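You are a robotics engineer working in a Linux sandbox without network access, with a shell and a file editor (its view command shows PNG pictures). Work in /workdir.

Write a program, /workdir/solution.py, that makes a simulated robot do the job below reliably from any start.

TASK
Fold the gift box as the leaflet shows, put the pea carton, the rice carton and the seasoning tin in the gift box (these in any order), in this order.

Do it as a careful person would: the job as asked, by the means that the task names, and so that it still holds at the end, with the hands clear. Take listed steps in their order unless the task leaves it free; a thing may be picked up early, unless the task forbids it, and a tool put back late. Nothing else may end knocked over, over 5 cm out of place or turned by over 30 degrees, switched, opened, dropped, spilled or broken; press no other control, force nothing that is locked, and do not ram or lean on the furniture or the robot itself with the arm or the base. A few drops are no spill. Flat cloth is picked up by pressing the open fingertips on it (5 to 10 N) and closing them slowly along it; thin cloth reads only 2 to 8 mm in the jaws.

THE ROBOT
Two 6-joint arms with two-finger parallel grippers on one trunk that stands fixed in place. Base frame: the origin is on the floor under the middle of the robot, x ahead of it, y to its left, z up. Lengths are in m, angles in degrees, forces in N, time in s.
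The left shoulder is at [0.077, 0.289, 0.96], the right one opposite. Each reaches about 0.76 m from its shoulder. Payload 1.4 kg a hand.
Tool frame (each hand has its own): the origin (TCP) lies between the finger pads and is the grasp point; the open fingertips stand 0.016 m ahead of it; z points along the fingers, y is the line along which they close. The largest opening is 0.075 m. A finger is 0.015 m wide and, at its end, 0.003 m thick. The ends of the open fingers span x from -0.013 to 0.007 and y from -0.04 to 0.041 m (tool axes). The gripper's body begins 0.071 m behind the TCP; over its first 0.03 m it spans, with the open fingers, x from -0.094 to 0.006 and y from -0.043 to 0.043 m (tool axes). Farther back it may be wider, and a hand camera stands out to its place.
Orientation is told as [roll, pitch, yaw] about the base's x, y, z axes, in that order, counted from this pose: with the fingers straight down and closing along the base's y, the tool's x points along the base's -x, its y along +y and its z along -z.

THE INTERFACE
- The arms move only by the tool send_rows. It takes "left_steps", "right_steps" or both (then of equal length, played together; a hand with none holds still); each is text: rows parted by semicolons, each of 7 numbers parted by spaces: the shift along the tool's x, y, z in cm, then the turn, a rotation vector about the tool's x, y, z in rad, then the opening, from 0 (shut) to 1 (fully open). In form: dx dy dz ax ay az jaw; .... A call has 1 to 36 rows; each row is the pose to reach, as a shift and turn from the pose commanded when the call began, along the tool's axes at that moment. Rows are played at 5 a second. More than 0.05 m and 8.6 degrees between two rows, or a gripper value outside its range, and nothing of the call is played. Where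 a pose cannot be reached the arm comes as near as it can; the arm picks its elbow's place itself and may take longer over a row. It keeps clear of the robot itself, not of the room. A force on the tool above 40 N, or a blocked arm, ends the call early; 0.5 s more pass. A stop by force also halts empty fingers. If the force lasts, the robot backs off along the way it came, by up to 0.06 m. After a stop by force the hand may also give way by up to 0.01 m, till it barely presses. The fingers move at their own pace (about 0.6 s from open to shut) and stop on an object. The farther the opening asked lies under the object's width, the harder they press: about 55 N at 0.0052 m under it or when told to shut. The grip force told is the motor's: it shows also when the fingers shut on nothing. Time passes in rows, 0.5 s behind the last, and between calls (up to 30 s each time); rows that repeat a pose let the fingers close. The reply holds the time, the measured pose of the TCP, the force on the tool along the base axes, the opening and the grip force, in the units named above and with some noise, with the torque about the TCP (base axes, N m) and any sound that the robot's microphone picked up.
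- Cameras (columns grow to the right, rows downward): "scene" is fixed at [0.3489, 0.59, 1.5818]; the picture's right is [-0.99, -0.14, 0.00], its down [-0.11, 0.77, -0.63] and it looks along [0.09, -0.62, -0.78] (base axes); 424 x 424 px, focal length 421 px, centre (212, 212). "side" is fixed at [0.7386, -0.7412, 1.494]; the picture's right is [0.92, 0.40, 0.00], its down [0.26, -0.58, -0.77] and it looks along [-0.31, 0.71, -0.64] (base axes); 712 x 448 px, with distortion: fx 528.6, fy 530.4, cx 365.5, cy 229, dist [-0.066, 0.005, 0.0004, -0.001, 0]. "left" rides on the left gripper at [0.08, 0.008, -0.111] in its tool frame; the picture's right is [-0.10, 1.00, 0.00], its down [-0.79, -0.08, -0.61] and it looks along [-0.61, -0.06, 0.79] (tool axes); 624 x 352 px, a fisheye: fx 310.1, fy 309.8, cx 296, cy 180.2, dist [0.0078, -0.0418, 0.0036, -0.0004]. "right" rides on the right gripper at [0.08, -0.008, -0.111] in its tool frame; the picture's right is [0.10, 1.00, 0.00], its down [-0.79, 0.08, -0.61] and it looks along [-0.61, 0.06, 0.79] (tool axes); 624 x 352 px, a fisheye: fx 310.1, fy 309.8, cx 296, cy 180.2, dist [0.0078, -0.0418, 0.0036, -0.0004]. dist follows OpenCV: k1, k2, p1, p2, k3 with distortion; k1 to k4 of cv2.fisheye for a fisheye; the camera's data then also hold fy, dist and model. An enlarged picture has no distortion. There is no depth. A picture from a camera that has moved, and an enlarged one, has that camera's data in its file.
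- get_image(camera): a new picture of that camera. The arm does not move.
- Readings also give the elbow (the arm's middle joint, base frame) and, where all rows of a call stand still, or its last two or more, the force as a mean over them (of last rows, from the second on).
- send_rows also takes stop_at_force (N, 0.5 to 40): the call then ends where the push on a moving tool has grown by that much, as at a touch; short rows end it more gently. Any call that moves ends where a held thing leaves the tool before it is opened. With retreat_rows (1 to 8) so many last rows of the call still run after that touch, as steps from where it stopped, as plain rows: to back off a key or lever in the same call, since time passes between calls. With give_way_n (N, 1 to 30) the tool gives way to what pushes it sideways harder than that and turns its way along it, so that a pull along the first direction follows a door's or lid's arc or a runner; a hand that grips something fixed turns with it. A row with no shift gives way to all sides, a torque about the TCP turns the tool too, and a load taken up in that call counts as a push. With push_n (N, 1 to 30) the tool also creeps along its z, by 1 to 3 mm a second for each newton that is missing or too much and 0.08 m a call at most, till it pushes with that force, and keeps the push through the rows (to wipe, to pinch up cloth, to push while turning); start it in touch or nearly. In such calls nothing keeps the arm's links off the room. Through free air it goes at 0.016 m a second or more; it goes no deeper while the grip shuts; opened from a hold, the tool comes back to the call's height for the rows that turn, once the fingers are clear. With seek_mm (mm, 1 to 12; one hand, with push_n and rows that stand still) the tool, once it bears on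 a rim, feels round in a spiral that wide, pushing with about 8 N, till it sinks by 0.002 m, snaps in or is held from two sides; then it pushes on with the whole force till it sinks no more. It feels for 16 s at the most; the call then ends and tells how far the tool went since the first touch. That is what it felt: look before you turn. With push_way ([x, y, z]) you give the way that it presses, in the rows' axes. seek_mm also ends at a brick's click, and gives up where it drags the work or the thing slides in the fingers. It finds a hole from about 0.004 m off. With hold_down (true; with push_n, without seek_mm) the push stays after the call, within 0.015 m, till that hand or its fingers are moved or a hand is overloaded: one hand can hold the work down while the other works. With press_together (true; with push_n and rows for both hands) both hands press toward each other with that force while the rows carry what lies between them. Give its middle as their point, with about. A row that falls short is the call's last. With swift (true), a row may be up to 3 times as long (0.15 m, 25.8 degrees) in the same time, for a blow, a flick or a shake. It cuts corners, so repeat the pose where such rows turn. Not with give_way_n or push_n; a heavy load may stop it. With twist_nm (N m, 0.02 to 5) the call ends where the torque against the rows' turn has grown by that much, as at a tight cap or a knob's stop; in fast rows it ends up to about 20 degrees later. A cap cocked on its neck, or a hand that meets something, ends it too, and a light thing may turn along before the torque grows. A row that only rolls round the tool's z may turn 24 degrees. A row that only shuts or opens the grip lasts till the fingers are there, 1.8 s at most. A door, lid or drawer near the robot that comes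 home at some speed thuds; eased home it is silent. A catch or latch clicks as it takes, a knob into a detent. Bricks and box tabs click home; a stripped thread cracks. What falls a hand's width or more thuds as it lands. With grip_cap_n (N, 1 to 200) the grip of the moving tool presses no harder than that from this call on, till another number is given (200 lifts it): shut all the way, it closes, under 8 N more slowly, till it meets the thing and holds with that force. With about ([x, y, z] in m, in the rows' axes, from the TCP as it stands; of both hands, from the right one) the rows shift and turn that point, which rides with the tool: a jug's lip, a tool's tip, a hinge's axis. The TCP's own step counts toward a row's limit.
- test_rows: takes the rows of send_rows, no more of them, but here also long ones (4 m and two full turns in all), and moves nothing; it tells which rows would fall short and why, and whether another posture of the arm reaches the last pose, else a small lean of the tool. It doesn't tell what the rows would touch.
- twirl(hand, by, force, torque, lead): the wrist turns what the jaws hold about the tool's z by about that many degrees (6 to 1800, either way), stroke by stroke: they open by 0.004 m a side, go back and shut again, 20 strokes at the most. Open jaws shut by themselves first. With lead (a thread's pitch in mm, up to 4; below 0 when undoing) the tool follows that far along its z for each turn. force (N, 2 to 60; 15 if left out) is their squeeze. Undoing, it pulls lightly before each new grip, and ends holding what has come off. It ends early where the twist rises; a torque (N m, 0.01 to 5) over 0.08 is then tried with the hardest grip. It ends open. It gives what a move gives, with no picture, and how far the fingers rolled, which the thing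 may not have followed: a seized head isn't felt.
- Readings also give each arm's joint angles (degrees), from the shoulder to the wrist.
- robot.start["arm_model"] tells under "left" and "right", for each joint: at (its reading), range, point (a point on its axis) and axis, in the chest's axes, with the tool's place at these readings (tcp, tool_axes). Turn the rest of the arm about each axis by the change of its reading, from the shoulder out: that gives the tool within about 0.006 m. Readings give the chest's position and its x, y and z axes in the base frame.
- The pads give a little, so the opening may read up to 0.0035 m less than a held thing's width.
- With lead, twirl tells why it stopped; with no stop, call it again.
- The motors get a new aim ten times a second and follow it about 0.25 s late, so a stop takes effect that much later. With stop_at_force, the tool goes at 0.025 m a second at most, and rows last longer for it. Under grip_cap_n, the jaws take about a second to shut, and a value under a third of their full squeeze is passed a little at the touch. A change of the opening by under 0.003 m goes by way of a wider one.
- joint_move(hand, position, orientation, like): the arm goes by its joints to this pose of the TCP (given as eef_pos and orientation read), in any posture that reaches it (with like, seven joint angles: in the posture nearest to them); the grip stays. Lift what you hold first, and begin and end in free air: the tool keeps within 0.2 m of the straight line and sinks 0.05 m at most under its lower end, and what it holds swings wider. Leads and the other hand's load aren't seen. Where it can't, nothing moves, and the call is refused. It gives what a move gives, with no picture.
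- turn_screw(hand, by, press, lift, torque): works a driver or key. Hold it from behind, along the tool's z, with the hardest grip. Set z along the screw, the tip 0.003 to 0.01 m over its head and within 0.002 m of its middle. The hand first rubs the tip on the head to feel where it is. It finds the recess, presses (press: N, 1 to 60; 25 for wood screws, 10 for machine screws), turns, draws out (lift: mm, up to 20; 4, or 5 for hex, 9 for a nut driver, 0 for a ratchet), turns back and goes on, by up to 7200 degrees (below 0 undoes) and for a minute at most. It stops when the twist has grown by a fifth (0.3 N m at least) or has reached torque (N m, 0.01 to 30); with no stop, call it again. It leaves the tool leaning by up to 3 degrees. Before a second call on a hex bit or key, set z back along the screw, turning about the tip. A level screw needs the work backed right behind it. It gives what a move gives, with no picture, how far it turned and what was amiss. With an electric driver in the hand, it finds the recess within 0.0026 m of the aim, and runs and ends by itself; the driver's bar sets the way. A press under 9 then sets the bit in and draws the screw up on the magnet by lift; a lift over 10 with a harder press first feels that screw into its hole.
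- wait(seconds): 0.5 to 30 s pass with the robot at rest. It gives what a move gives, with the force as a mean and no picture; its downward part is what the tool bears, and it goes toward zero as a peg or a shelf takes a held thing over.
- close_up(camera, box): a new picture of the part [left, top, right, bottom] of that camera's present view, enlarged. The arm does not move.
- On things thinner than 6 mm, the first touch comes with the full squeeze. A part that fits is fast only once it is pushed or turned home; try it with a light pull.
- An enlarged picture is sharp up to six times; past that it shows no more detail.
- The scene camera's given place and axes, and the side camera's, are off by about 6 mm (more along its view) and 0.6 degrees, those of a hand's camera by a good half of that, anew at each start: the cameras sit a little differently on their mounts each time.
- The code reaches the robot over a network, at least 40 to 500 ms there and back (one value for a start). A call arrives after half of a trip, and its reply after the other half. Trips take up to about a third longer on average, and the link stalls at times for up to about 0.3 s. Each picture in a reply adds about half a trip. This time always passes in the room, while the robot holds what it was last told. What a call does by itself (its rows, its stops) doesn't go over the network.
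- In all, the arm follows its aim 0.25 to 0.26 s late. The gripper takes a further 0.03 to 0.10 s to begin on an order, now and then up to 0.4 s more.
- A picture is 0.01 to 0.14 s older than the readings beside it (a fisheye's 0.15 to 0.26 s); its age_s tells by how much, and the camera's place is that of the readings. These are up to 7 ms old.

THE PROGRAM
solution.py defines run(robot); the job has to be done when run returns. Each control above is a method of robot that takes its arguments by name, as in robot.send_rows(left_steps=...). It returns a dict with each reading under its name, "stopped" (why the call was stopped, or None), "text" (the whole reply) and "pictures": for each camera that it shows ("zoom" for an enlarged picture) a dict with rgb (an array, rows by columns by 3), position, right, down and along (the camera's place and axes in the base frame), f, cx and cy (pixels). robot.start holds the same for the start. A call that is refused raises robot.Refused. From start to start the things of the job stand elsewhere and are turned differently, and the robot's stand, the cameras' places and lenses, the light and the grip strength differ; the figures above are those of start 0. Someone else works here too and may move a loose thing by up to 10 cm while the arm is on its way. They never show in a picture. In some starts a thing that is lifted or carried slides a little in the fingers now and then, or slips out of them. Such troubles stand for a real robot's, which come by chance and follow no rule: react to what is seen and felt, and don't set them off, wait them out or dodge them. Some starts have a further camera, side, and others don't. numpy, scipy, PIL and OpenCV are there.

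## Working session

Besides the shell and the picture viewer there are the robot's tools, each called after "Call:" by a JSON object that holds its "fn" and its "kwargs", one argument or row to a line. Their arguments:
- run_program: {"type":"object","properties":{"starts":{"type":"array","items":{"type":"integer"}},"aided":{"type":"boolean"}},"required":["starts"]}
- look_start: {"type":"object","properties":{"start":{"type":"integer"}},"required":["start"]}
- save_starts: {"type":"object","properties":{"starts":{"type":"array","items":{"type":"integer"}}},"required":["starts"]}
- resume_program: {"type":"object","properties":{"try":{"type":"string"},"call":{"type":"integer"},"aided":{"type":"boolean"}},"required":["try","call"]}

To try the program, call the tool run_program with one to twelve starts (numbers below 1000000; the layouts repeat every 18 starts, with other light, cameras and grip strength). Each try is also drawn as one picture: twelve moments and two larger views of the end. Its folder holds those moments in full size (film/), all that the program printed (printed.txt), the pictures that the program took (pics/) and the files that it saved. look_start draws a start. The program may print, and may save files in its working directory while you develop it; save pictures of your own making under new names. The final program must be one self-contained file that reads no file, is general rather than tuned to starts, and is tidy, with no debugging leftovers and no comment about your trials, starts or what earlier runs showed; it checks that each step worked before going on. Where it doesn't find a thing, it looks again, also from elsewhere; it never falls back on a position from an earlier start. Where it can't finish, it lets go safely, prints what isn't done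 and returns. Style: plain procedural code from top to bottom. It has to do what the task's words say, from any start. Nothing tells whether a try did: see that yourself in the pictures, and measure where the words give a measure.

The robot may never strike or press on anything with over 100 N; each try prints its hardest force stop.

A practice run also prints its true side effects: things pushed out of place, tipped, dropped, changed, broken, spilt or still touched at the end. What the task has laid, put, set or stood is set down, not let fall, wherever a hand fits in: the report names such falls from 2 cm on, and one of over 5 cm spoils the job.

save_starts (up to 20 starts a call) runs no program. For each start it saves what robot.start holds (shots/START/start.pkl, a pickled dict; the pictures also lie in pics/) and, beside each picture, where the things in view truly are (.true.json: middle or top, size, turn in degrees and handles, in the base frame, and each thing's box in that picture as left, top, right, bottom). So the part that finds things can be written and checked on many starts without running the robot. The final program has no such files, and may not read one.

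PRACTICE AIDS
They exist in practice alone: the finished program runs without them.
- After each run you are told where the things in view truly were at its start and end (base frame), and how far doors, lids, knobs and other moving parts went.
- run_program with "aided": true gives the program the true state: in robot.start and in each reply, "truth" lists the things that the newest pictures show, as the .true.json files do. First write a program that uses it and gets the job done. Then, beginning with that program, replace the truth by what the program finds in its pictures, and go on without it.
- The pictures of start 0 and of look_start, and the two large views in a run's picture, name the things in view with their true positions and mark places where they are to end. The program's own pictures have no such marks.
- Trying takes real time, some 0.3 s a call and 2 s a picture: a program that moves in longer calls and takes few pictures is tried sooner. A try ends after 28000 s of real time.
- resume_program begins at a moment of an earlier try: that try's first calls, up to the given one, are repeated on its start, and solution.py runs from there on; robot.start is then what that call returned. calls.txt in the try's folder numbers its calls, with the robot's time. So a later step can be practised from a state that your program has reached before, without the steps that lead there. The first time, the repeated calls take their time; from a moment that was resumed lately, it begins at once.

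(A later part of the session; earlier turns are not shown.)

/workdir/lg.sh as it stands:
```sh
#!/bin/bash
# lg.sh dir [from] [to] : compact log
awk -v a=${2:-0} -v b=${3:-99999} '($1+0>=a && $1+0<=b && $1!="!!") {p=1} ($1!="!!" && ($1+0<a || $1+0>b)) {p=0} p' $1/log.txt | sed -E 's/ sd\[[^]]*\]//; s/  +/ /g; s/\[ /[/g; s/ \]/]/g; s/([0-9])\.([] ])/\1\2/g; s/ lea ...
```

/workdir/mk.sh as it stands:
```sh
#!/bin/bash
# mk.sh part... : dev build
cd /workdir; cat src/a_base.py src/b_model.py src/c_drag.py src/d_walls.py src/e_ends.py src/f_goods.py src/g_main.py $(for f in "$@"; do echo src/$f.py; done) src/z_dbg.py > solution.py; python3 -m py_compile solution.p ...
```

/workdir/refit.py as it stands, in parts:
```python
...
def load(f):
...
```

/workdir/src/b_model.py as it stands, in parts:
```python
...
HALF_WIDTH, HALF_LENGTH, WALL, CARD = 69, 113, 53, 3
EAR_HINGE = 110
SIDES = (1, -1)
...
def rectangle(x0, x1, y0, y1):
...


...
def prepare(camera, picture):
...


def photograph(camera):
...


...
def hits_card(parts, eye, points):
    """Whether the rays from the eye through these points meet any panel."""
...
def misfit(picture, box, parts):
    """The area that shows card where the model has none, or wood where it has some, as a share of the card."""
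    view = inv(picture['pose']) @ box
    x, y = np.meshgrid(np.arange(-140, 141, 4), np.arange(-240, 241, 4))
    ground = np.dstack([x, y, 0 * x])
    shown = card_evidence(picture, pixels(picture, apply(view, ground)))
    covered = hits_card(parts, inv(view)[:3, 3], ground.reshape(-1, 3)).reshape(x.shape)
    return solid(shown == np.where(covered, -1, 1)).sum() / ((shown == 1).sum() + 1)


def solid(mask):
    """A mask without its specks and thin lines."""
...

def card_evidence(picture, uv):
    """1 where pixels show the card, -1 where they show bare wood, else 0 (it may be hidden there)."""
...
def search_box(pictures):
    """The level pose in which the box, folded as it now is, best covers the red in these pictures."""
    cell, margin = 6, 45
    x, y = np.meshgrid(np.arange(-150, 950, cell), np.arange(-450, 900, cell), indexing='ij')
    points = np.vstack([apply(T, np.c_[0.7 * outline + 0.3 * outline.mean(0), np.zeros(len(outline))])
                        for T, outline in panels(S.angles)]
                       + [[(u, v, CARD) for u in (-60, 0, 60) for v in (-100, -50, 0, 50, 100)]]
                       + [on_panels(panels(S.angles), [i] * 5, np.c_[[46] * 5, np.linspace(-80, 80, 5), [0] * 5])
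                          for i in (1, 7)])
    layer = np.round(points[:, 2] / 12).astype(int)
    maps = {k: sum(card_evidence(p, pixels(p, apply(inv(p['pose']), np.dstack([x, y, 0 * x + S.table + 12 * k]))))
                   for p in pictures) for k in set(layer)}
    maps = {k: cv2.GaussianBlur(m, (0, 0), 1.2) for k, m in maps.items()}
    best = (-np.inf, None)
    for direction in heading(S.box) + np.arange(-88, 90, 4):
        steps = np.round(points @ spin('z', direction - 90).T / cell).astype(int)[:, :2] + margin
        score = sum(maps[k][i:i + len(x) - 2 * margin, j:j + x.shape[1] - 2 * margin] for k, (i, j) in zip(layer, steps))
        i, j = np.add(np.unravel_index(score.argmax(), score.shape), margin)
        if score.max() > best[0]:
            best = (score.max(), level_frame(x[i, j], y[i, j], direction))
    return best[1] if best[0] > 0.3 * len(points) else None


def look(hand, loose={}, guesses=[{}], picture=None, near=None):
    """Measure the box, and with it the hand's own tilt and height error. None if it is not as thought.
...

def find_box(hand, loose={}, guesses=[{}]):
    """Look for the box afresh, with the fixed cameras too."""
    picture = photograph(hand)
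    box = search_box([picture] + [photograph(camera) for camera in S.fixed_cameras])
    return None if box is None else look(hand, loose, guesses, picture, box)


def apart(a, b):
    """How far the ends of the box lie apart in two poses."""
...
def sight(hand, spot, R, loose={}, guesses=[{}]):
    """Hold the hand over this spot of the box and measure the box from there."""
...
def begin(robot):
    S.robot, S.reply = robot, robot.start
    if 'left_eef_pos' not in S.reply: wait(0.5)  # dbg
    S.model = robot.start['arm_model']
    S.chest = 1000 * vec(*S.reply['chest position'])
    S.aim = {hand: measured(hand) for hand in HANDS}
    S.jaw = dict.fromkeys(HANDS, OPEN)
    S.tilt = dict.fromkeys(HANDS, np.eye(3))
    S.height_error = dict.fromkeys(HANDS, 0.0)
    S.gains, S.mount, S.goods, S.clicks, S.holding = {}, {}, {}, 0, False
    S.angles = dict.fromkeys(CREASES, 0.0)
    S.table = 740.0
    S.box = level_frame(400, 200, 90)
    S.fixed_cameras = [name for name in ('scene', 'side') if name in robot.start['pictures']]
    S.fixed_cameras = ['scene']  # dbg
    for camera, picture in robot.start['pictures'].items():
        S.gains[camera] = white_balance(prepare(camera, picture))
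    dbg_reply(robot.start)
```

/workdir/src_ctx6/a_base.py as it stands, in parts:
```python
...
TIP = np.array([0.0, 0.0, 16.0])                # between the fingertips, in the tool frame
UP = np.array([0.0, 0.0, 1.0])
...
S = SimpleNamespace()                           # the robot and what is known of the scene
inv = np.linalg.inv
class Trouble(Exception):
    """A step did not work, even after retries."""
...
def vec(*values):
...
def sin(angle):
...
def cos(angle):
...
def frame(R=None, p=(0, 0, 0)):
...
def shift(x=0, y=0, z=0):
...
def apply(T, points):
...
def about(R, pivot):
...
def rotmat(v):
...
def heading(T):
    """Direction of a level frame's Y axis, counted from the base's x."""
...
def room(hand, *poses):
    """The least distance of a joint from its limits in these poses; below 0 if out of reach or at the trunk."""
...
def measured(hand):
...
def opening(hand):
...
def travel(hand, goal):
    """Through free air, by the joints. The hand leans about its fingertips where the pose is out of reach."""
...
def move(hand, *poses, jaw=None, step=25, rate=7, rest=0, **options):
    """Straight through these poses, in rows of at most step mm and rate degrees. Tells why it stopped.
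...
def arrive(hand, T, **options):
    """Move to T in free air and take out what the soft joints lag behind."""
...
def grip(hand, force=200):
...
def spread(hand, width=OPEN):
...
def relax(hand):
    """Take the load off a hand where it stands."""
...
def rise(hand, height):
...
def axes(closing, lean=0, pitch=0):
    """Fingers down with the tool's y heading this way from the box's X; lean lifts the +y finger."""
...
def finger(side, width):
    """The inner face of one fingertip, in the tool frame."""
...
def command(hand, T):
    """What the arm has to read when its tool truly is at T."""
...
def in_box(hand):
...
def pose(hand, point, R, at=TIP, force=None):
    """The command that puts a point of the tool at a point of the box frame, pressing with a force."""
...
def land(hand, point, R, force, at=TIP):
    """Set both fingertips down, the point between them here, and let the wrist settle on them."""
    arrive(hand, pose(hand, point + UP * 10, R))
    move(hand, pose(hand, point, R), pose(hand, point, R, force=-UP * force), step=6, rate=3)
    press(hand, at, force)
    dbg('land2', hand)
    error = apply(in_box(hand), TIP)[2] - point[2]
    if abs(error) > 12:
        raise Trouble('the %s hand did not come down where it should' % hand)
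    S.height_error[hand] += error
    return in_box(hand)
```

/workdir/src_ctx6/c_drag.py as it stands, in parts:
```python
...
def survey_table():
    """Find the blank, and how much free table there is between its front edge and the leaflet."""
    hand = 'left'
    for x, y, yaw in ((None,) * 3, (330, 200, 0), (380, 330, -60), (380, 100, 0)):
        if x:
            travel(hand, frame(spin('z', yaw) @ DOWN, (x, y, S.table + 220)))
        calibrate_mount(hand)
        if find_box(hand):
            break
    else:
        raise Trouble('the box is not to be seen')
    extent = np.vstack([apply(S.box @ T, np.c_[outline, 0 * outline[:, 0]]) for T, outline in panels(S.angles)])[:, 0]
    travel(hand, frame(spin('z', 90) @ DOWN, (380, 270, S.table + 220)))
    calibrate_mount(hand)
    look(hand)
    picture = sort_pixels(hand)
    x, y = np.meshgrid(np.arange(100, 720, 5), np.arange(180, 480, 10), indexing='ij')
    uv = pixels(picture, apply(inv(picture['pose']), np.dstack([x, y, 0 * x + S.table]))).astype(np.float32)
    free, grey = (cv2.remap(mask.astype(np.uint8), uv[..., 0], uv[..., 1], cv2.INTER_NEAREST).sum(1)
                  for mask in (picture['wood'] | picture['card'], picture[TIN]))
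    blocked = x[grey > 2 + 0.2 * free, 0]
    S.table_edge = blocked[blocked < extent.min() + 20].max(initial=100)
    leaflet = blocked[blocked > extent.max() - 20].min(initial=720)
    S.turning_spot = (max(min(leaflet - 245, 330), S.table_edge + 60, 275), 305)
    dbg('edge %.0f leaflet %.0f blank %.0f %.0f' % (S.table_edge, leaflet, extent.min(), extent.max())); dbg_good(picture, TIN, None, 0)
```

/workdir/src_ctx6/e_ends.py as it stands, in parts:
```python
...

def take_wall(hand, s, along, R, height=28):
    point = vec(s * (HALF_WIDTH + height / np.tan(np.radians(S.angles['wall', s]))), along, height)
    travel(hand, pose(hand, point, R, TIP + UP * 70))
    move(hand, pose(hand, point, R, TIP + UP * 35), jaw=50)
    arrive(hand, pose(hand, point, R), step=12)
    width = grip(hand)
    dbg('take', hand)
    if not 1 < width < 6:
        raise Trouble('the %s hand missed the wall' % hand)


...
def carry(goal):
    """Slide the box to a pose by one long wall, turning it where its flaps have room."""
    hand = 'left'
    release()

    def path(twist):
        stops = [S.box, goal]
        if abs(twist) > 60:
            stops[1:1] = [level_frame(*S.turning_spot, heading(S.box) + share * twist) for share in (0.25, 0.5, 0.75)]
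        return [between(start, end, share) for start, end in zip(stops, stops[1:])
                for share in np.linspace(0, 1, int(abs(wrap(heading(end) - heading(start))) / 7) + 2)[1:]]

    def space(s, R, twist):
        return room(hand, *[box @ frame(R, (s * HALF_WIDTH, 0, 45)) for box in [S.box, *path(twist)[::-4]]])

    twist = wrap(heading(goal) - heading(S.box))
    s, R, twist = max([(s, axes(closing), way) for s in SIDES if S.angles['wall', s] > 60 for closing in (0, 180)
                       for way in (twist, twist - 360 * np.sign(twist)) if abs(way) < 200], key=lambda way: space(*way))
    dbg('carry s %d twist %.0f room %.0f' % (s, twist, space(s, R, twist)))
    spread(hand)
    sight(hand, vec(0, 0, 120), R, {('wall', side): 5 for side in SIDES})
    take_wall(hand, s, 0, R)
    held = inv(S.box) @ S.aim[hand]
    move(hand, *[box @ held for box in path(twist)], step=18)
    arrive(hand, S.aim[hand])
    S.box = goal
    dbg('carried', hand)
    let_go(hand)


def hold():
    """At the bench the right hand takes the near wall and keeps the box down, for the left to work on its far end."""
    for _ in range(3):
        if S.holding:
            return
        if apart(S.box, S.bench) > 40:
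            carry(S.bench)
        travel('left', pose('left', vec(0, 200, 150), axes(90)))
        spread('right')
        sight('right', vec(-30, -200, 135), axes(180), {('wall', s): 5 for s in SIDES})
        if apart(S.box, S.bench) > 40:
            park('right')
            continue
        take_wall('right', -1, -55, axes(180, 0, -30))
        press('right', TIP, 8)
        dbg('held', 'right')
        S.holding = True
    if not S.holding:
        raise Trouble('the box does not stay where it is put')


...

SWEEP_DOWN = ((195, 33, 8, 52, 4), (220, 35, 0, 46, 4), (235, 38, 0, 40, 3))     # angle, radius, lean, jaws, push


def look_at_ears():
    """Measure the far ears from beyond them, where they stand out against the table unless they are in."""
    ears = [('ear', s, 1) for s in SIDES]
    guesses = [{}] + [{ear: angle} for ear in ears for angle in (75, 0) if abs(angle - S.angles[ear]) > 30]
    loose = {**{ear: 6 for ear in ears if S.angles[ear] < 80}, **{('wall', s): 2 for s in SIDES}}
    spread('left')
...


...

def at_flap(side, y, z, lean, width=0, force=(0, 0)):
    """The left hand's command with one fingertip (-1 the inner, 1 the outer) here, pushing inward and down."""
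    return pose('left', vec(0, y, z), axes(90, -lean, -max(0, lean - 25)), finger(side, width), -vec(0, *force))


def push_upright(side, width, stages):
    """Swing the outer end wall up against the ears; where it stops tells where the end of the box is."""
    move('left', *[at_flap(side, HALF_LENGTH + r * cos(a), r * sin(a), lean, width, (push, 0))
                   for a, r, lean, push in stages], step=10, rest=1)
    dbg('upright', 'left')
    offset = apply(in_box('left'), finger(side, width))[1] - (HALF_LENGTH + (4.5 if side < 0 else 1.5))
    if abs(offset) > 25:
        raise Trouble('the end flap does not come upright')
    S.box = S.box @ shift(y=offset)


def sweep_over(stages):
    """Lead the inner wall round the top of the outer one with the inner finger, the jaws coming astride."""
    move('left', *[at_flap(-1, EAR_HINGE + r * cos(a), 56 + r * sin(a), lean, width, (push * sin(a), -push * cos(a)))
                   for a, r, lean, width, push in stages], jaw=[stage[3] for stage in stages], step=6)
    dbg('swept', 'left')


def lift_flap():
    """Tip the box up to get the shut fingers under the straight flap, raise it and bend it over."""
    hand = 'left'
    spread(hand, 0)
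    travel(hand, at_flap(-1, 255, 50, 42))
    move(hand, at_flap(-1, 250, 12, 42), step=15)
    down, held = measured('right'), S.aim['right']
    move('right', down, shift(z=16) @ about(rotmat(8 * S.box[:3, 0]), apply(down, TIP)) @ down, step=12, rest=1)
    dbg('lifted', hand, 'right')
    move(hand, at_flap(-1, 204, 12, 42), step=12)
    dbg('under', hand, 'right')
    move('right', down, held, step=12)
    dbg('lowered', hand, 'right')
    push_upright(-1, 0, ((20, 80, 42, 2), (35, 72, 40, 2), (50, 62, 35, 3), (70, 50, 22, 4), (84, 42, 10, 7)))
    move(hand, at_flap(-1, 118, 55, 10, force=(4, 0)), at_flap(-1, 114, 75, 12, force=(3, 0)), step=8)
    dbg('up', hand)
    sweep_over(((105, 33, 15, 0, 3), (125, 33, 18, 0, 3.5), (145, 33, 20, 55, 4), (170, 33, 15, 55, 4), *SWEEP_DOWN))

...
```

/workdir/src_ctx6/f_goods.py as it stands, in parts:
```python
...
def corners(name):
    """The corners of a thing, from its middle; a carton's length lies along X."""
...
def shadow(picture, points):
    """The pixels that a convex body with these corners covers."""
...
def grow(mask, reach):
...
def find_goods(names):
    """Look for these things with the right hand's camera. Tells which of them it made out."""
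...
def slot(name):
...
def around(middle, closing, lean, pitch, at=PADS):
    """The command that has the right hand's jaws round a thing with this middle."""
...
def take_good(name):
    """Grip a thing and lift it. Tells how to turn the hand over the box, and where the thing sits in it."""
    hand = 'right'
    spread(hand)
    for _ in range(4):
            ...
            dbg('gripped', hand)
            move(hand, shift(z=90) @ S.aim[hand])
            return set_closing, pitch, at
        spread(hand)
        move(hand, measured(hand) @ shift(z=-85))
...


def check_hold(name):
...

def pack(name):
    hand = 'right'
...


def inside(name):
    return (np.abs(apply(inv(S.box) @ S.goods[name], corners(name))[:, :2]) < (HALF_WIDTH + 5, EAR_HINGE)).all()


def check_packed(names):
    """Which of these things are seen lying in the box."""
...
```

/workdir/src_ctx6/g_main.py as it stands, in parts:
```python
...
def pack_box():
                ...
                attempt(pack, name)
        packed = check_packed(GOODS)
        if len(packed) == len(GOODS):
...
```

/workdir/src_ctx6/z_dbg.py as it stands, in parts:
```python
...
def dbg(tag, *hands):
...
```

View /workdir/v.png

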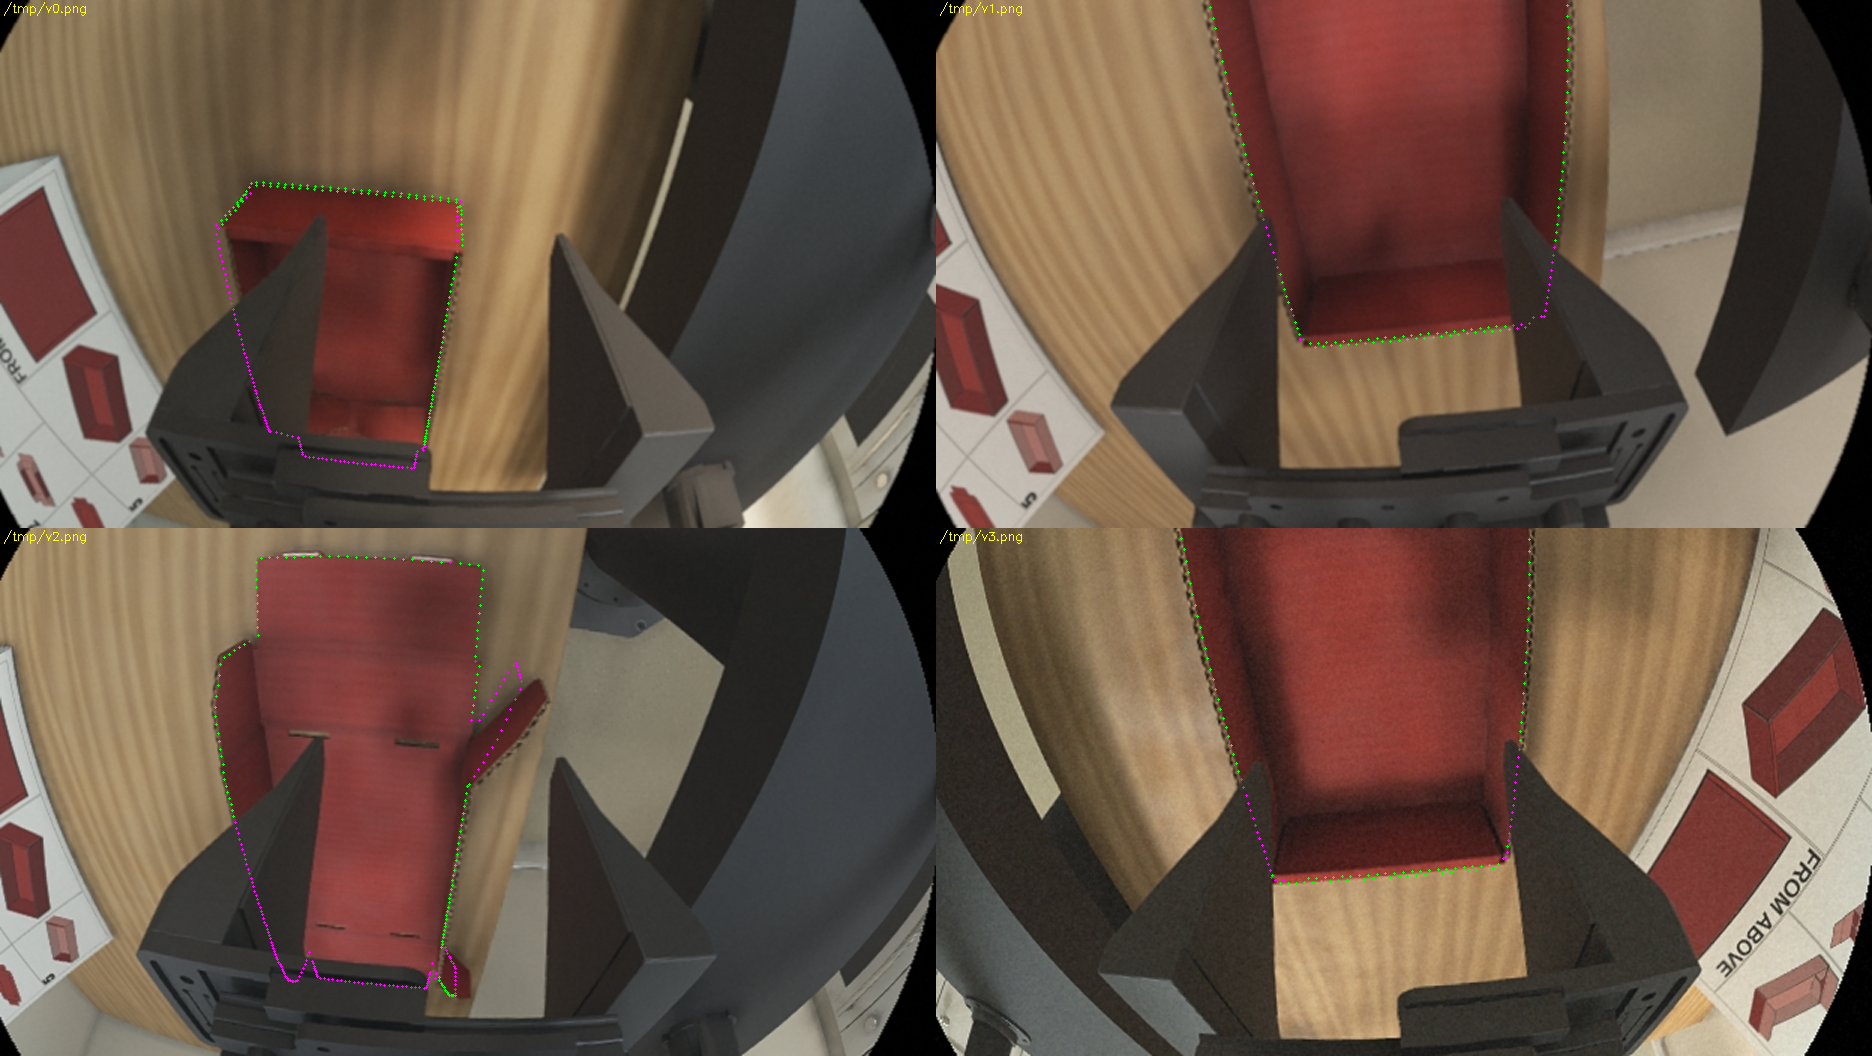

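```bash
cd /workdir; cat > /tmp/s.py <<'E'
import sys,json; sys.path.insert(0,'/workdir')
from refit import *
d,p=load('runs/048_start14/fit050.pkl')
j=json.load(open('runs/048_start14/pics/361_scene.json')); j['rgb']=cv2.imread('runs/048_start14/pics/361_scene.png')[:,:,::-1]
sc=prepare('scene',j)
for ps in ([p],[sc],[p,sc]):
    b=search_box(ps); print(None if b is None else (b[:2,3],heading(b)))
H,W=sc['rgb'].shape[:2]; uv=np.dstack(np.meshgrid(np.arange(W),np.arange(H))).astype(np.float32)
e=card_evidence(sc,uv); im=sc['rgb'][:,:,::-1].copy()//2; im[e==1]+=np.uint8([0,0,120]); im[e==-1]+=np.uint8([0,100,0])
cv2.imwrite('v.png',np.hstack([sc['rgb'][:,:,::-1],im])); print(S.angles)
E
python3 /tmp/s.py
```

```text
(array([360.,  90.]), np.float64(145.0))
(array([678., 108.]), np.float64(81.0))
(array([678., 132.]), np.float64(85.0))
{('wall', -1): np.float64(90.45912474610918), ('wall', 1): np.float64(86.22549525450637), ('end', -1): 90, ('end', 1): 90, ('top', -1): 87, ('top', 1): 87, ('inner', -1): 93, ('inner', 1): 93, ('ear', -1, -1): 90, ('ear', -1, 1): 90, ('ear', 1, -1): 90, ('ear', 1, 1): 90}
```

View /workdir/v.png

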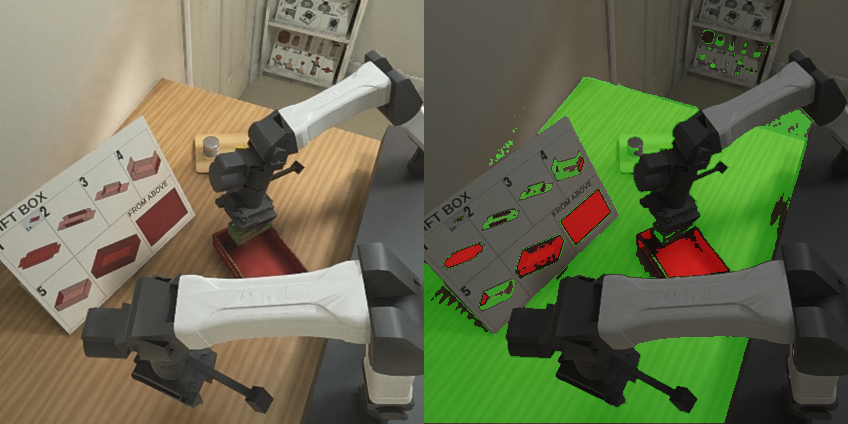

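```bash
cd /workdir; python3 - <<'E'
def sub(p, *pairs):
    s=open(p).read()
    for a,b in pairs:
        assert s.count(a)==1,(p,a,s.count(a))
        s=s.replace(a,b)
    open(p,'w').write(s)
sub('src/a_base.py',("    if abs(error) > 12:\n","    if not -22 < error < 12:\n"))
sub('src/b_model.py',
("""    covered = hits_card(parts, inv(view)[:3, 3], ground.reshape(-1, 3)).reshape(x.shape)
    return solid(shown == np.where(covered, -1, 1)).sum() / ((shown == 1).sum() + 1)
""","""    mouth = [(shift(z=WALL), np.array(rectangle(-HALF_WIDTH, HALF_WIDTH, -EAR_HINGE, EAR_HINGE)))]
    covered, within = (hits_card(some, inv(view)[:3, 3], ground.reshape(-1, 3)).reshape(x.shape) for some in (parts, mouth))
    return solid(np.where(covered, (shown == -1) & ~within, shown == 1)).sum() / ((shown == 1).sum() + 1)
"""),
("np.arange(-150, 950, cell)","np.arange(-150, S.leaflet + 210, cell)"),
("""    S.table = 740.0
""","""    S.table, S.leaflet = 740.0, 650
"""))
sub('src/c_drag.py',
("""    leaflet = blocked[blocked > extent.max() - 20].min(initial=720)
    S.turning_spot = (max(min(leaflet - 245, 330)""","""    S.leaflet = blocked[blocked > extent.max() - 20].min(initial=720)
    S.turning_spot = (max(min(S.leaflet - 245, 330)"""),
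("(S.table_edge, leaflet,","(S.table_edge, S.leaflet,"))
s=open('src/e_ends.py').read()
a=s.index("SWEEP_DOWN = "); b=s.index("def look_at_ears")
s=s[:a]+s[b:]
a=s.index("def at_flap"); 
s=s[:a]+'''def at_flap(side, y, z, lean, width=0, force=(0, 0)):
    """The left hand's command with one fingertip (-1 the inner, 1 the outer) here, pushing inward and down."""
    return pose('left', vec(0, y, z), axes(90, -lean, -max(0, lean - 25)), finger(side, width), -vec(0, *force))


def push_upright(side, width, stages):
    """Swing the outer end wall up against the ears; where it stops tells where the end of the box is.

    A stage is the fingertip's angle and radius about the hinge, the hand's lean and its push."""
    move('left', *[at_flap(side, HALF_LENGTH + r * cos(a), r * sin(a), lean, width, (push, 0))
                   for a, r, lean, push in stages], step=10, rest=1)
    dbg('upright', 'left')
    offset = apply(in_box('left'), finger(side, width))[1] - (HALF_LENGTH + (4.5 if side < 0 else 1.5))
    if abs(offset) > 25:
        raise Trouble('the end flap does not come upright')
    S.box = S.box @ shift(y=offset)


def sweep(*stages):
    """Lead the inner fingertip through stages of y, z, lean, opening, inward push and downward push."""
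    move('left', *[at_flap(-1, y, z, lean, width, force) for y, z, lean, width, *force in stages],
         jaw=[stage[3] for stage in stages], step=6, grip_cap_n=200)
    dbg('swept', 'left')


def lift_flap():
    """Tip the box up to get the shut fingers under the flap, raise it, open the jaws and bend it over."""
    hand = 'left'
    reach = np.interp(S.angles['top', 1] + S.angles['inner', 1], [25, 60], [90, 46])
    spread(hand, 0)
    travel(hand, at_flap(-1, 255, 60, 42))
    arrive(hand, at_flap(-1, 250, 24, 42), step=15)
    down, held = measured('right'), S.aim['right']
    move('right', down, shift(z=24) @ about(rotmat(11 * S.box[:3, 0]), apply(down, TIP)) @ down, step=12, rest=1)
    dbg('lifted', hand, 'right')
    stopped = move(hand, at_flap(-1, HALF_LENGTH + reach - 3, 24, 42), step=12)
    dbg('under', hand, 'right')
    move('right', down, held, step=8)
    dbg('lowered', hand, 'right')
    if stopped:
        raise Trouble('the fingers do not get under the end flap')
    arc = ((28, 86, 42, 1), (40, 82, 42, 1.5), (55, 72, 36, 2.5), (70, 54, 22, 4), (84, 42, 10, 7))
    push_upright(-1, 0, [(a, min(r, reach), lean, push) for a, r, lean, push in arc])
    sweep((118, 52, 10, 0, 4, 0), (117, 56, 11, 15, 4, 0), (116, 62, 12, 30, 3, 0), (114, 70, 13, 45, 3, 0),
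          (111, 78, 14, 60, 3, 0))
    sweep((102, 85, 15, 60, 3, 1), (92, 81, 18, 60, 3, 2), (85, 74, 20, 60, 2.5, 3), (80, 64, 18, 60, 1.5, 4))


def catch_flap():
    """Take a flap that has been rolled but has sprung open between the jaws."""
    hand, width = 'left', 60
    spread(hand, width)
    start = at_flap(1, 178, 24, 42, width)
    travel(hand, start @ shift(z=-60))
    move(hand, start, step=12)
    push_upright(1, width, ((40, 44, 42, 1), (55, 43, 42, 2), (70, 42, 38, 4), (86, 40, 32, 7)))
    sweep((62, 63, 22, width, 4, 2))


def lock_end():
    """Close the jaws on the double wall low down, and slide the pads down it to take the tabs into their slots."""
    hand = 'left'
    sweep((78, 61, 16, 50, 2, 4), (78, 58, 14, 40, 3, 4), (77, 48, 8, 36, 4, 4), (80, 35, 0, 36, 4, 3), (83, 25, 0, 32, 3, 2))
    for height in (13, 9, 17):
        sweep((87, height + 4, 0, 32, 1, 2), (91, height, 0, 26, 0, 2))
        width = grip(hand)
        dbg('squeezed', hand)
        if not 7 < width < 18:
            raise Trouble('the jaws are not round the double wall')
        S.box = S.box @ shift(y=apply(in_box(hand), TIP)[1] - (HALF_LENGTH + 1.5 - width / 2))
        if width < 11:
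            move(hand, at_flap(-1, 109.5, height, 0, force=(0, 24)), jaw=0, step=5, rest=2, grip_cap_n=12)
            dbg('pushed', hand)
            move(hand, rest=4, grip_cap_n=8)
            relax(hand)
        if S.clicks:
            break
    spread(hand, 30)
    dbg('open', hand)
    rise(hand, 90)


def seat_end():
    """Press the top of the double wall with both fingertips, over the tabs."""
    hand, R, at = 'left', axes(0), TIP - vec(3, 0, 0)
    travel(hand, pose(hand, vec(0, 108, 90), R, at))
    arrive(hand, pose(hand, vec(0, 108, 70), R, at), jaw=70)
    move(hand, *[pose(hand, vec(0, 108, 56), R, at, -UP * force) for force in (4, 10, 16, 20)], step=4, rest=1)
    dbg('top', hand)
    relax(hand)
    rise(hand, 60)


def close_end():
    """Roll the end wall over the ears till both its tabs have clicked home."""
    folds = [(kind, 1) for kind in ('end', 'top', 'inner')]
    shut, *shapes = [dict(zip(folds, angles)) for angles in ((90, 87, 93), (0, 0, 0), (0, 60, 5), (45, 15, 5), (50, 45, 55))]
    for tries_left in (3, 2, 1, 0):
        hold()
        spread('left')
        sight('left', vec(-30, 125, 130), axes(90), {fold: 5 for fold in folds}, [shut] * bool(S.clicks) + shapes)
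        if S.angles['end', 1] > 75 and S.clicks >= min(2, tries_left):
            S.angles.update({**shut, **{('wall', s): 89 for s in SIDES}})
            S.clicks = 0
            return
        if not tries_left:
            raise Trouble('the tabs of an end wall have not clicked home')
        if S.angles['inner', 1] < 30:
            lift_flap()
        else:
            catch_flap()
        S.angles.update({('ear', s, 1): 90 for s in SIDES})
        lock_end()
        if S.clicks:
            seat_end()
'''
s=s.replace("""def take_wall(hand""","""def free_walls():
    \"\"\"How unsure the long walls' angles are; a closed end holds them upright.\"\"\"
    return {('wall', s): 3 for s in SIDES if max(S.angles['end', e] for e in SIDES) < 75}


def take_wall(hand""")
s=s.replace("R, {('wall', side): 5 for side in SIDES})","R, free_walls())").replace("axes(180), {('wall', s): 5 for s in SIDES})","axes(180), free_walls())")
open('src/e_ends.py','w').write(s)

s=open('src/f_goods.py').read()
a=s.index("def pack(name)"); b=s.index("def inside(")
s=s[:a]+'''def lower(name, goal):
    """Lower the held thing to where the hand has this command. Tells whether it got there, and then lets go."""
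    hand = 'right'
    arrive(hand, shift(z=70) @ goal)
    move(hand, shift(z=-50) @ S.aim[hand])
    move(hand, shift(z=-27) @ S.aim[hand], step=7, rest=1)
    height = measured(hand)[2, 3] - goal[2, 3]
    dbg('down %.1f' % height, hand)
    check_hold(name)
    if height < 25:
        relax(hand)
        spread(hand, opening(hand) + 10)
    rise(hand, 100)
    return height < 25


def view_box(spot=(10, 0, 150)):
    spread('right')
    closing = max((90, 270), key=lambda closing: room('right', pose('right', vec(*spot), axes(closing, 0, -20))))
    sight('right', vec(*spot), axes(closing, 0, -20))


def pack(name):
    """Set a thing in its place in the box; if that fails, set it back where it was."""
    hand = 'right'
    view_box()
    closing, pitch, at, origin = take_good(name)
    held = frame(axes(closing, 0, pitch).T, at)
    try:
        for _ in range(3):
            expected = S.box
            check_hold(name)
            travel(hand, shift(z=100) @ around(slot(name), closing, 0, pitch, at))
            check_hold(name)
            picture = photograph(hand)
            picture['smooth'][grow(shadow(picture, apply(measured(hand) @ held, corners(name))), 12)] = np.nan
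            seen = look(hand, picture=picture) or find_box(hand, picture=picture)
            if seen and apart(expected, S.box) < 30 and lower(name, around(slot(name), closing, 0, pitch, at)):
                S.goods[name] = slot(name)
                return
        raise Trouble('the %s does not go into the box' % name)
    except (Trouble, S.robot.Refused):
        check_hold(name)
        travel(hand, shift(z=90) @ origin)
        lower(name, origin)
        raise


'''+s[b:]
s=s.replace("""            move(hand, shift(z=90) @ S.aim[hand])
            return set_closing, pitch, at
""","""            origin = measured(hand)
            rise(hand, 90)
            return set_closing, pitch, at, origin
""").replace("Tells how to turn the hand over the box, and where the thing sits in it.","Tells how to turn the hand over the box, where the thing sits in it, and where it was.")
a=s.index("def check_packed")
s=s[:a]+'''def check_packed():
    """Which things are seen lying in the box."""
    seen = set()
    for spot in ((10, 0, 150), (0, -50, 130), (0, 50, 130)):
        if seen != set(GOODS):
            view_box(spot)
            seen |= set(find_goods(set(GOODS) - seen))
    return {name for name in seen if inside(name)}
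'''
open('src/f_goods.py','w').write(s)
sub('src/b_model.py',("""def find_box(hand, loose={}, guesses=[{}]):
    \"\"\"Look for the box afresh, with the fixed cameras too.\"\"\"
    picture = photograph(hand)
""","""def find_box(hand, loose={}, guesses=[{}], picture=None):
    \"\"\"Look for the box afresh, with the fixed cameras too.\"\"\"
    picture = picture or photograph(hand)
"""))
sub('src/g_main.py',("check_packed(GOODS)","check_packed()"))
E
cat st.sh src/x3.py; for s in 1 7 3 11 4 14; do grep SAVE runs/048_start$s/log.txt | tr '\n' ' '; echo; done; head -3 runs/048_start1/calls.txt; awk '$0~/ 34[0-9]\./' runs/048_start1/calls.txt | cut -c1-120
```

```text
#!/bin/bash
# st.sh state.pkl|fit.pkl -> src/state.py holding STATE
python3 - "$1" <<'PY'
import sys,pickle,base64
d=pickle.load(open(sys.argv[1],'rb'))
if 'pic' in d: d=d['S']
d.pop('dbgcam',None)
open('/workdir/src/state.py','w').write("STATE = '%s'\n"%base64.b64encode(pickle.dumps(d)).decode())
PY


def run(robot):
    begin(robot); dbg_load(STATE)
    h = 'left'
    calibrate_mount('right')
    look_at_wall(h, 1, 8)
    fold_wall(h, 1, 152)
    raise_wall(h, -1, 140)
    swap_ends()
    carry(level_frame(310, 310, 135), level_frame(335, 230, 88))
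    dbg_save()
    hold()
    for s in SIDES:
        look_at_end({('ear', s, 1): 6})
        fold_ear(s)
    look_at_end({('ear', s, 1): 4 for s in SIDES})
    dbg_save()
    roll_end()
 160 SAVE state022  248 SAVE state028  348 SAVE state034 
 138 SAVE state023  221 SAVE state029  314 SAVE state035 
 192 SAVE state021  284 SAVE state027  387 SAVE state033 
 209 SAVE state027  297 SAVE state033  394 SAVE state039  562 SAVE state047 
 154 SAVE state020  237 SAVE state026  331 SAVE state032  467 SAVE state039 
 148 SAVE state020  237 SAVE state026  335 SAVE state032  381 SAVE state035  473 SAVE state040  495 SAVE state047 
1 0.1 s get_image
2 0.4 s get_image
3 0.6 s get_image
206 343.1 s send_rows
207 344.2 s send_rows
208 345.4 s send_rows
209 346.5 s send_rows
210 347.9 s joint_move
211 348.0 s get_image
```

```bash
cd /workdir; ./mk.sh x4; cat > sm.sh <<'E'
#!/bin/bash
# sm.sh runprefix : one-line story of each start
for d in runs/$1_start*; do echo "== $d"; awk '$2=="pinch"{printf "P%s ",$1} $2=="land2"{l=$1} $2=="drag"&&l{printf "D%s ",l;l=0} $2=="over"{printf "W%s ",$1} $2=="ear"&&$3=="over"{printf "e%s ",$1} $2=="ear"&&$3!="over"{printf "g"} $2=="carry"{printf "C%s ",$1} $2=="under"{printf "U%s ",$1} $2=="squeezed"{printf "Q "} $2=="top"{printf "T "} $2=="gripped"&&$4=="r"{printf "G%s ",$1} $2=="down"{printf "down%s ",$3} $2=="packed"{printf "%s",substr($0,6,70)} $2=="TROUBLE"||$2=="GAVE"{s=$0; sub(/\|.*/,"",s); printf "\n  [%s] ",s} $2=="SAVE"{printf "S%s ",$1} $1=="!!"{s=substr($0,9,60); sub(/the force on the tool passed its/,"",s); printf "<%s> ",s} $2=="leaned"{printf "L "} $2=="refused"{printf "R "}' $d/log.txt; echo; done
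E
chmod +x sm.sh; cat > el.sh <<'E'
#!/bin/bash
# el.sh dir from to : log of the end closing, short
W=400 ./lg.sh $1 $2 $3 | sed -E 's/ \| box \[[^]]*\] h[-0-9]*//; s/ [ew][-+]+\?[-0-9]+//g; s/ [Eite]-[-+]?[=?][-0-9]+//g; s/ e\+-=[0-9]+//; s/ g[0-9]+//g' | cut -c1-${W:-170}
E
chmod +x el.sh
```

```text
(no output)
```

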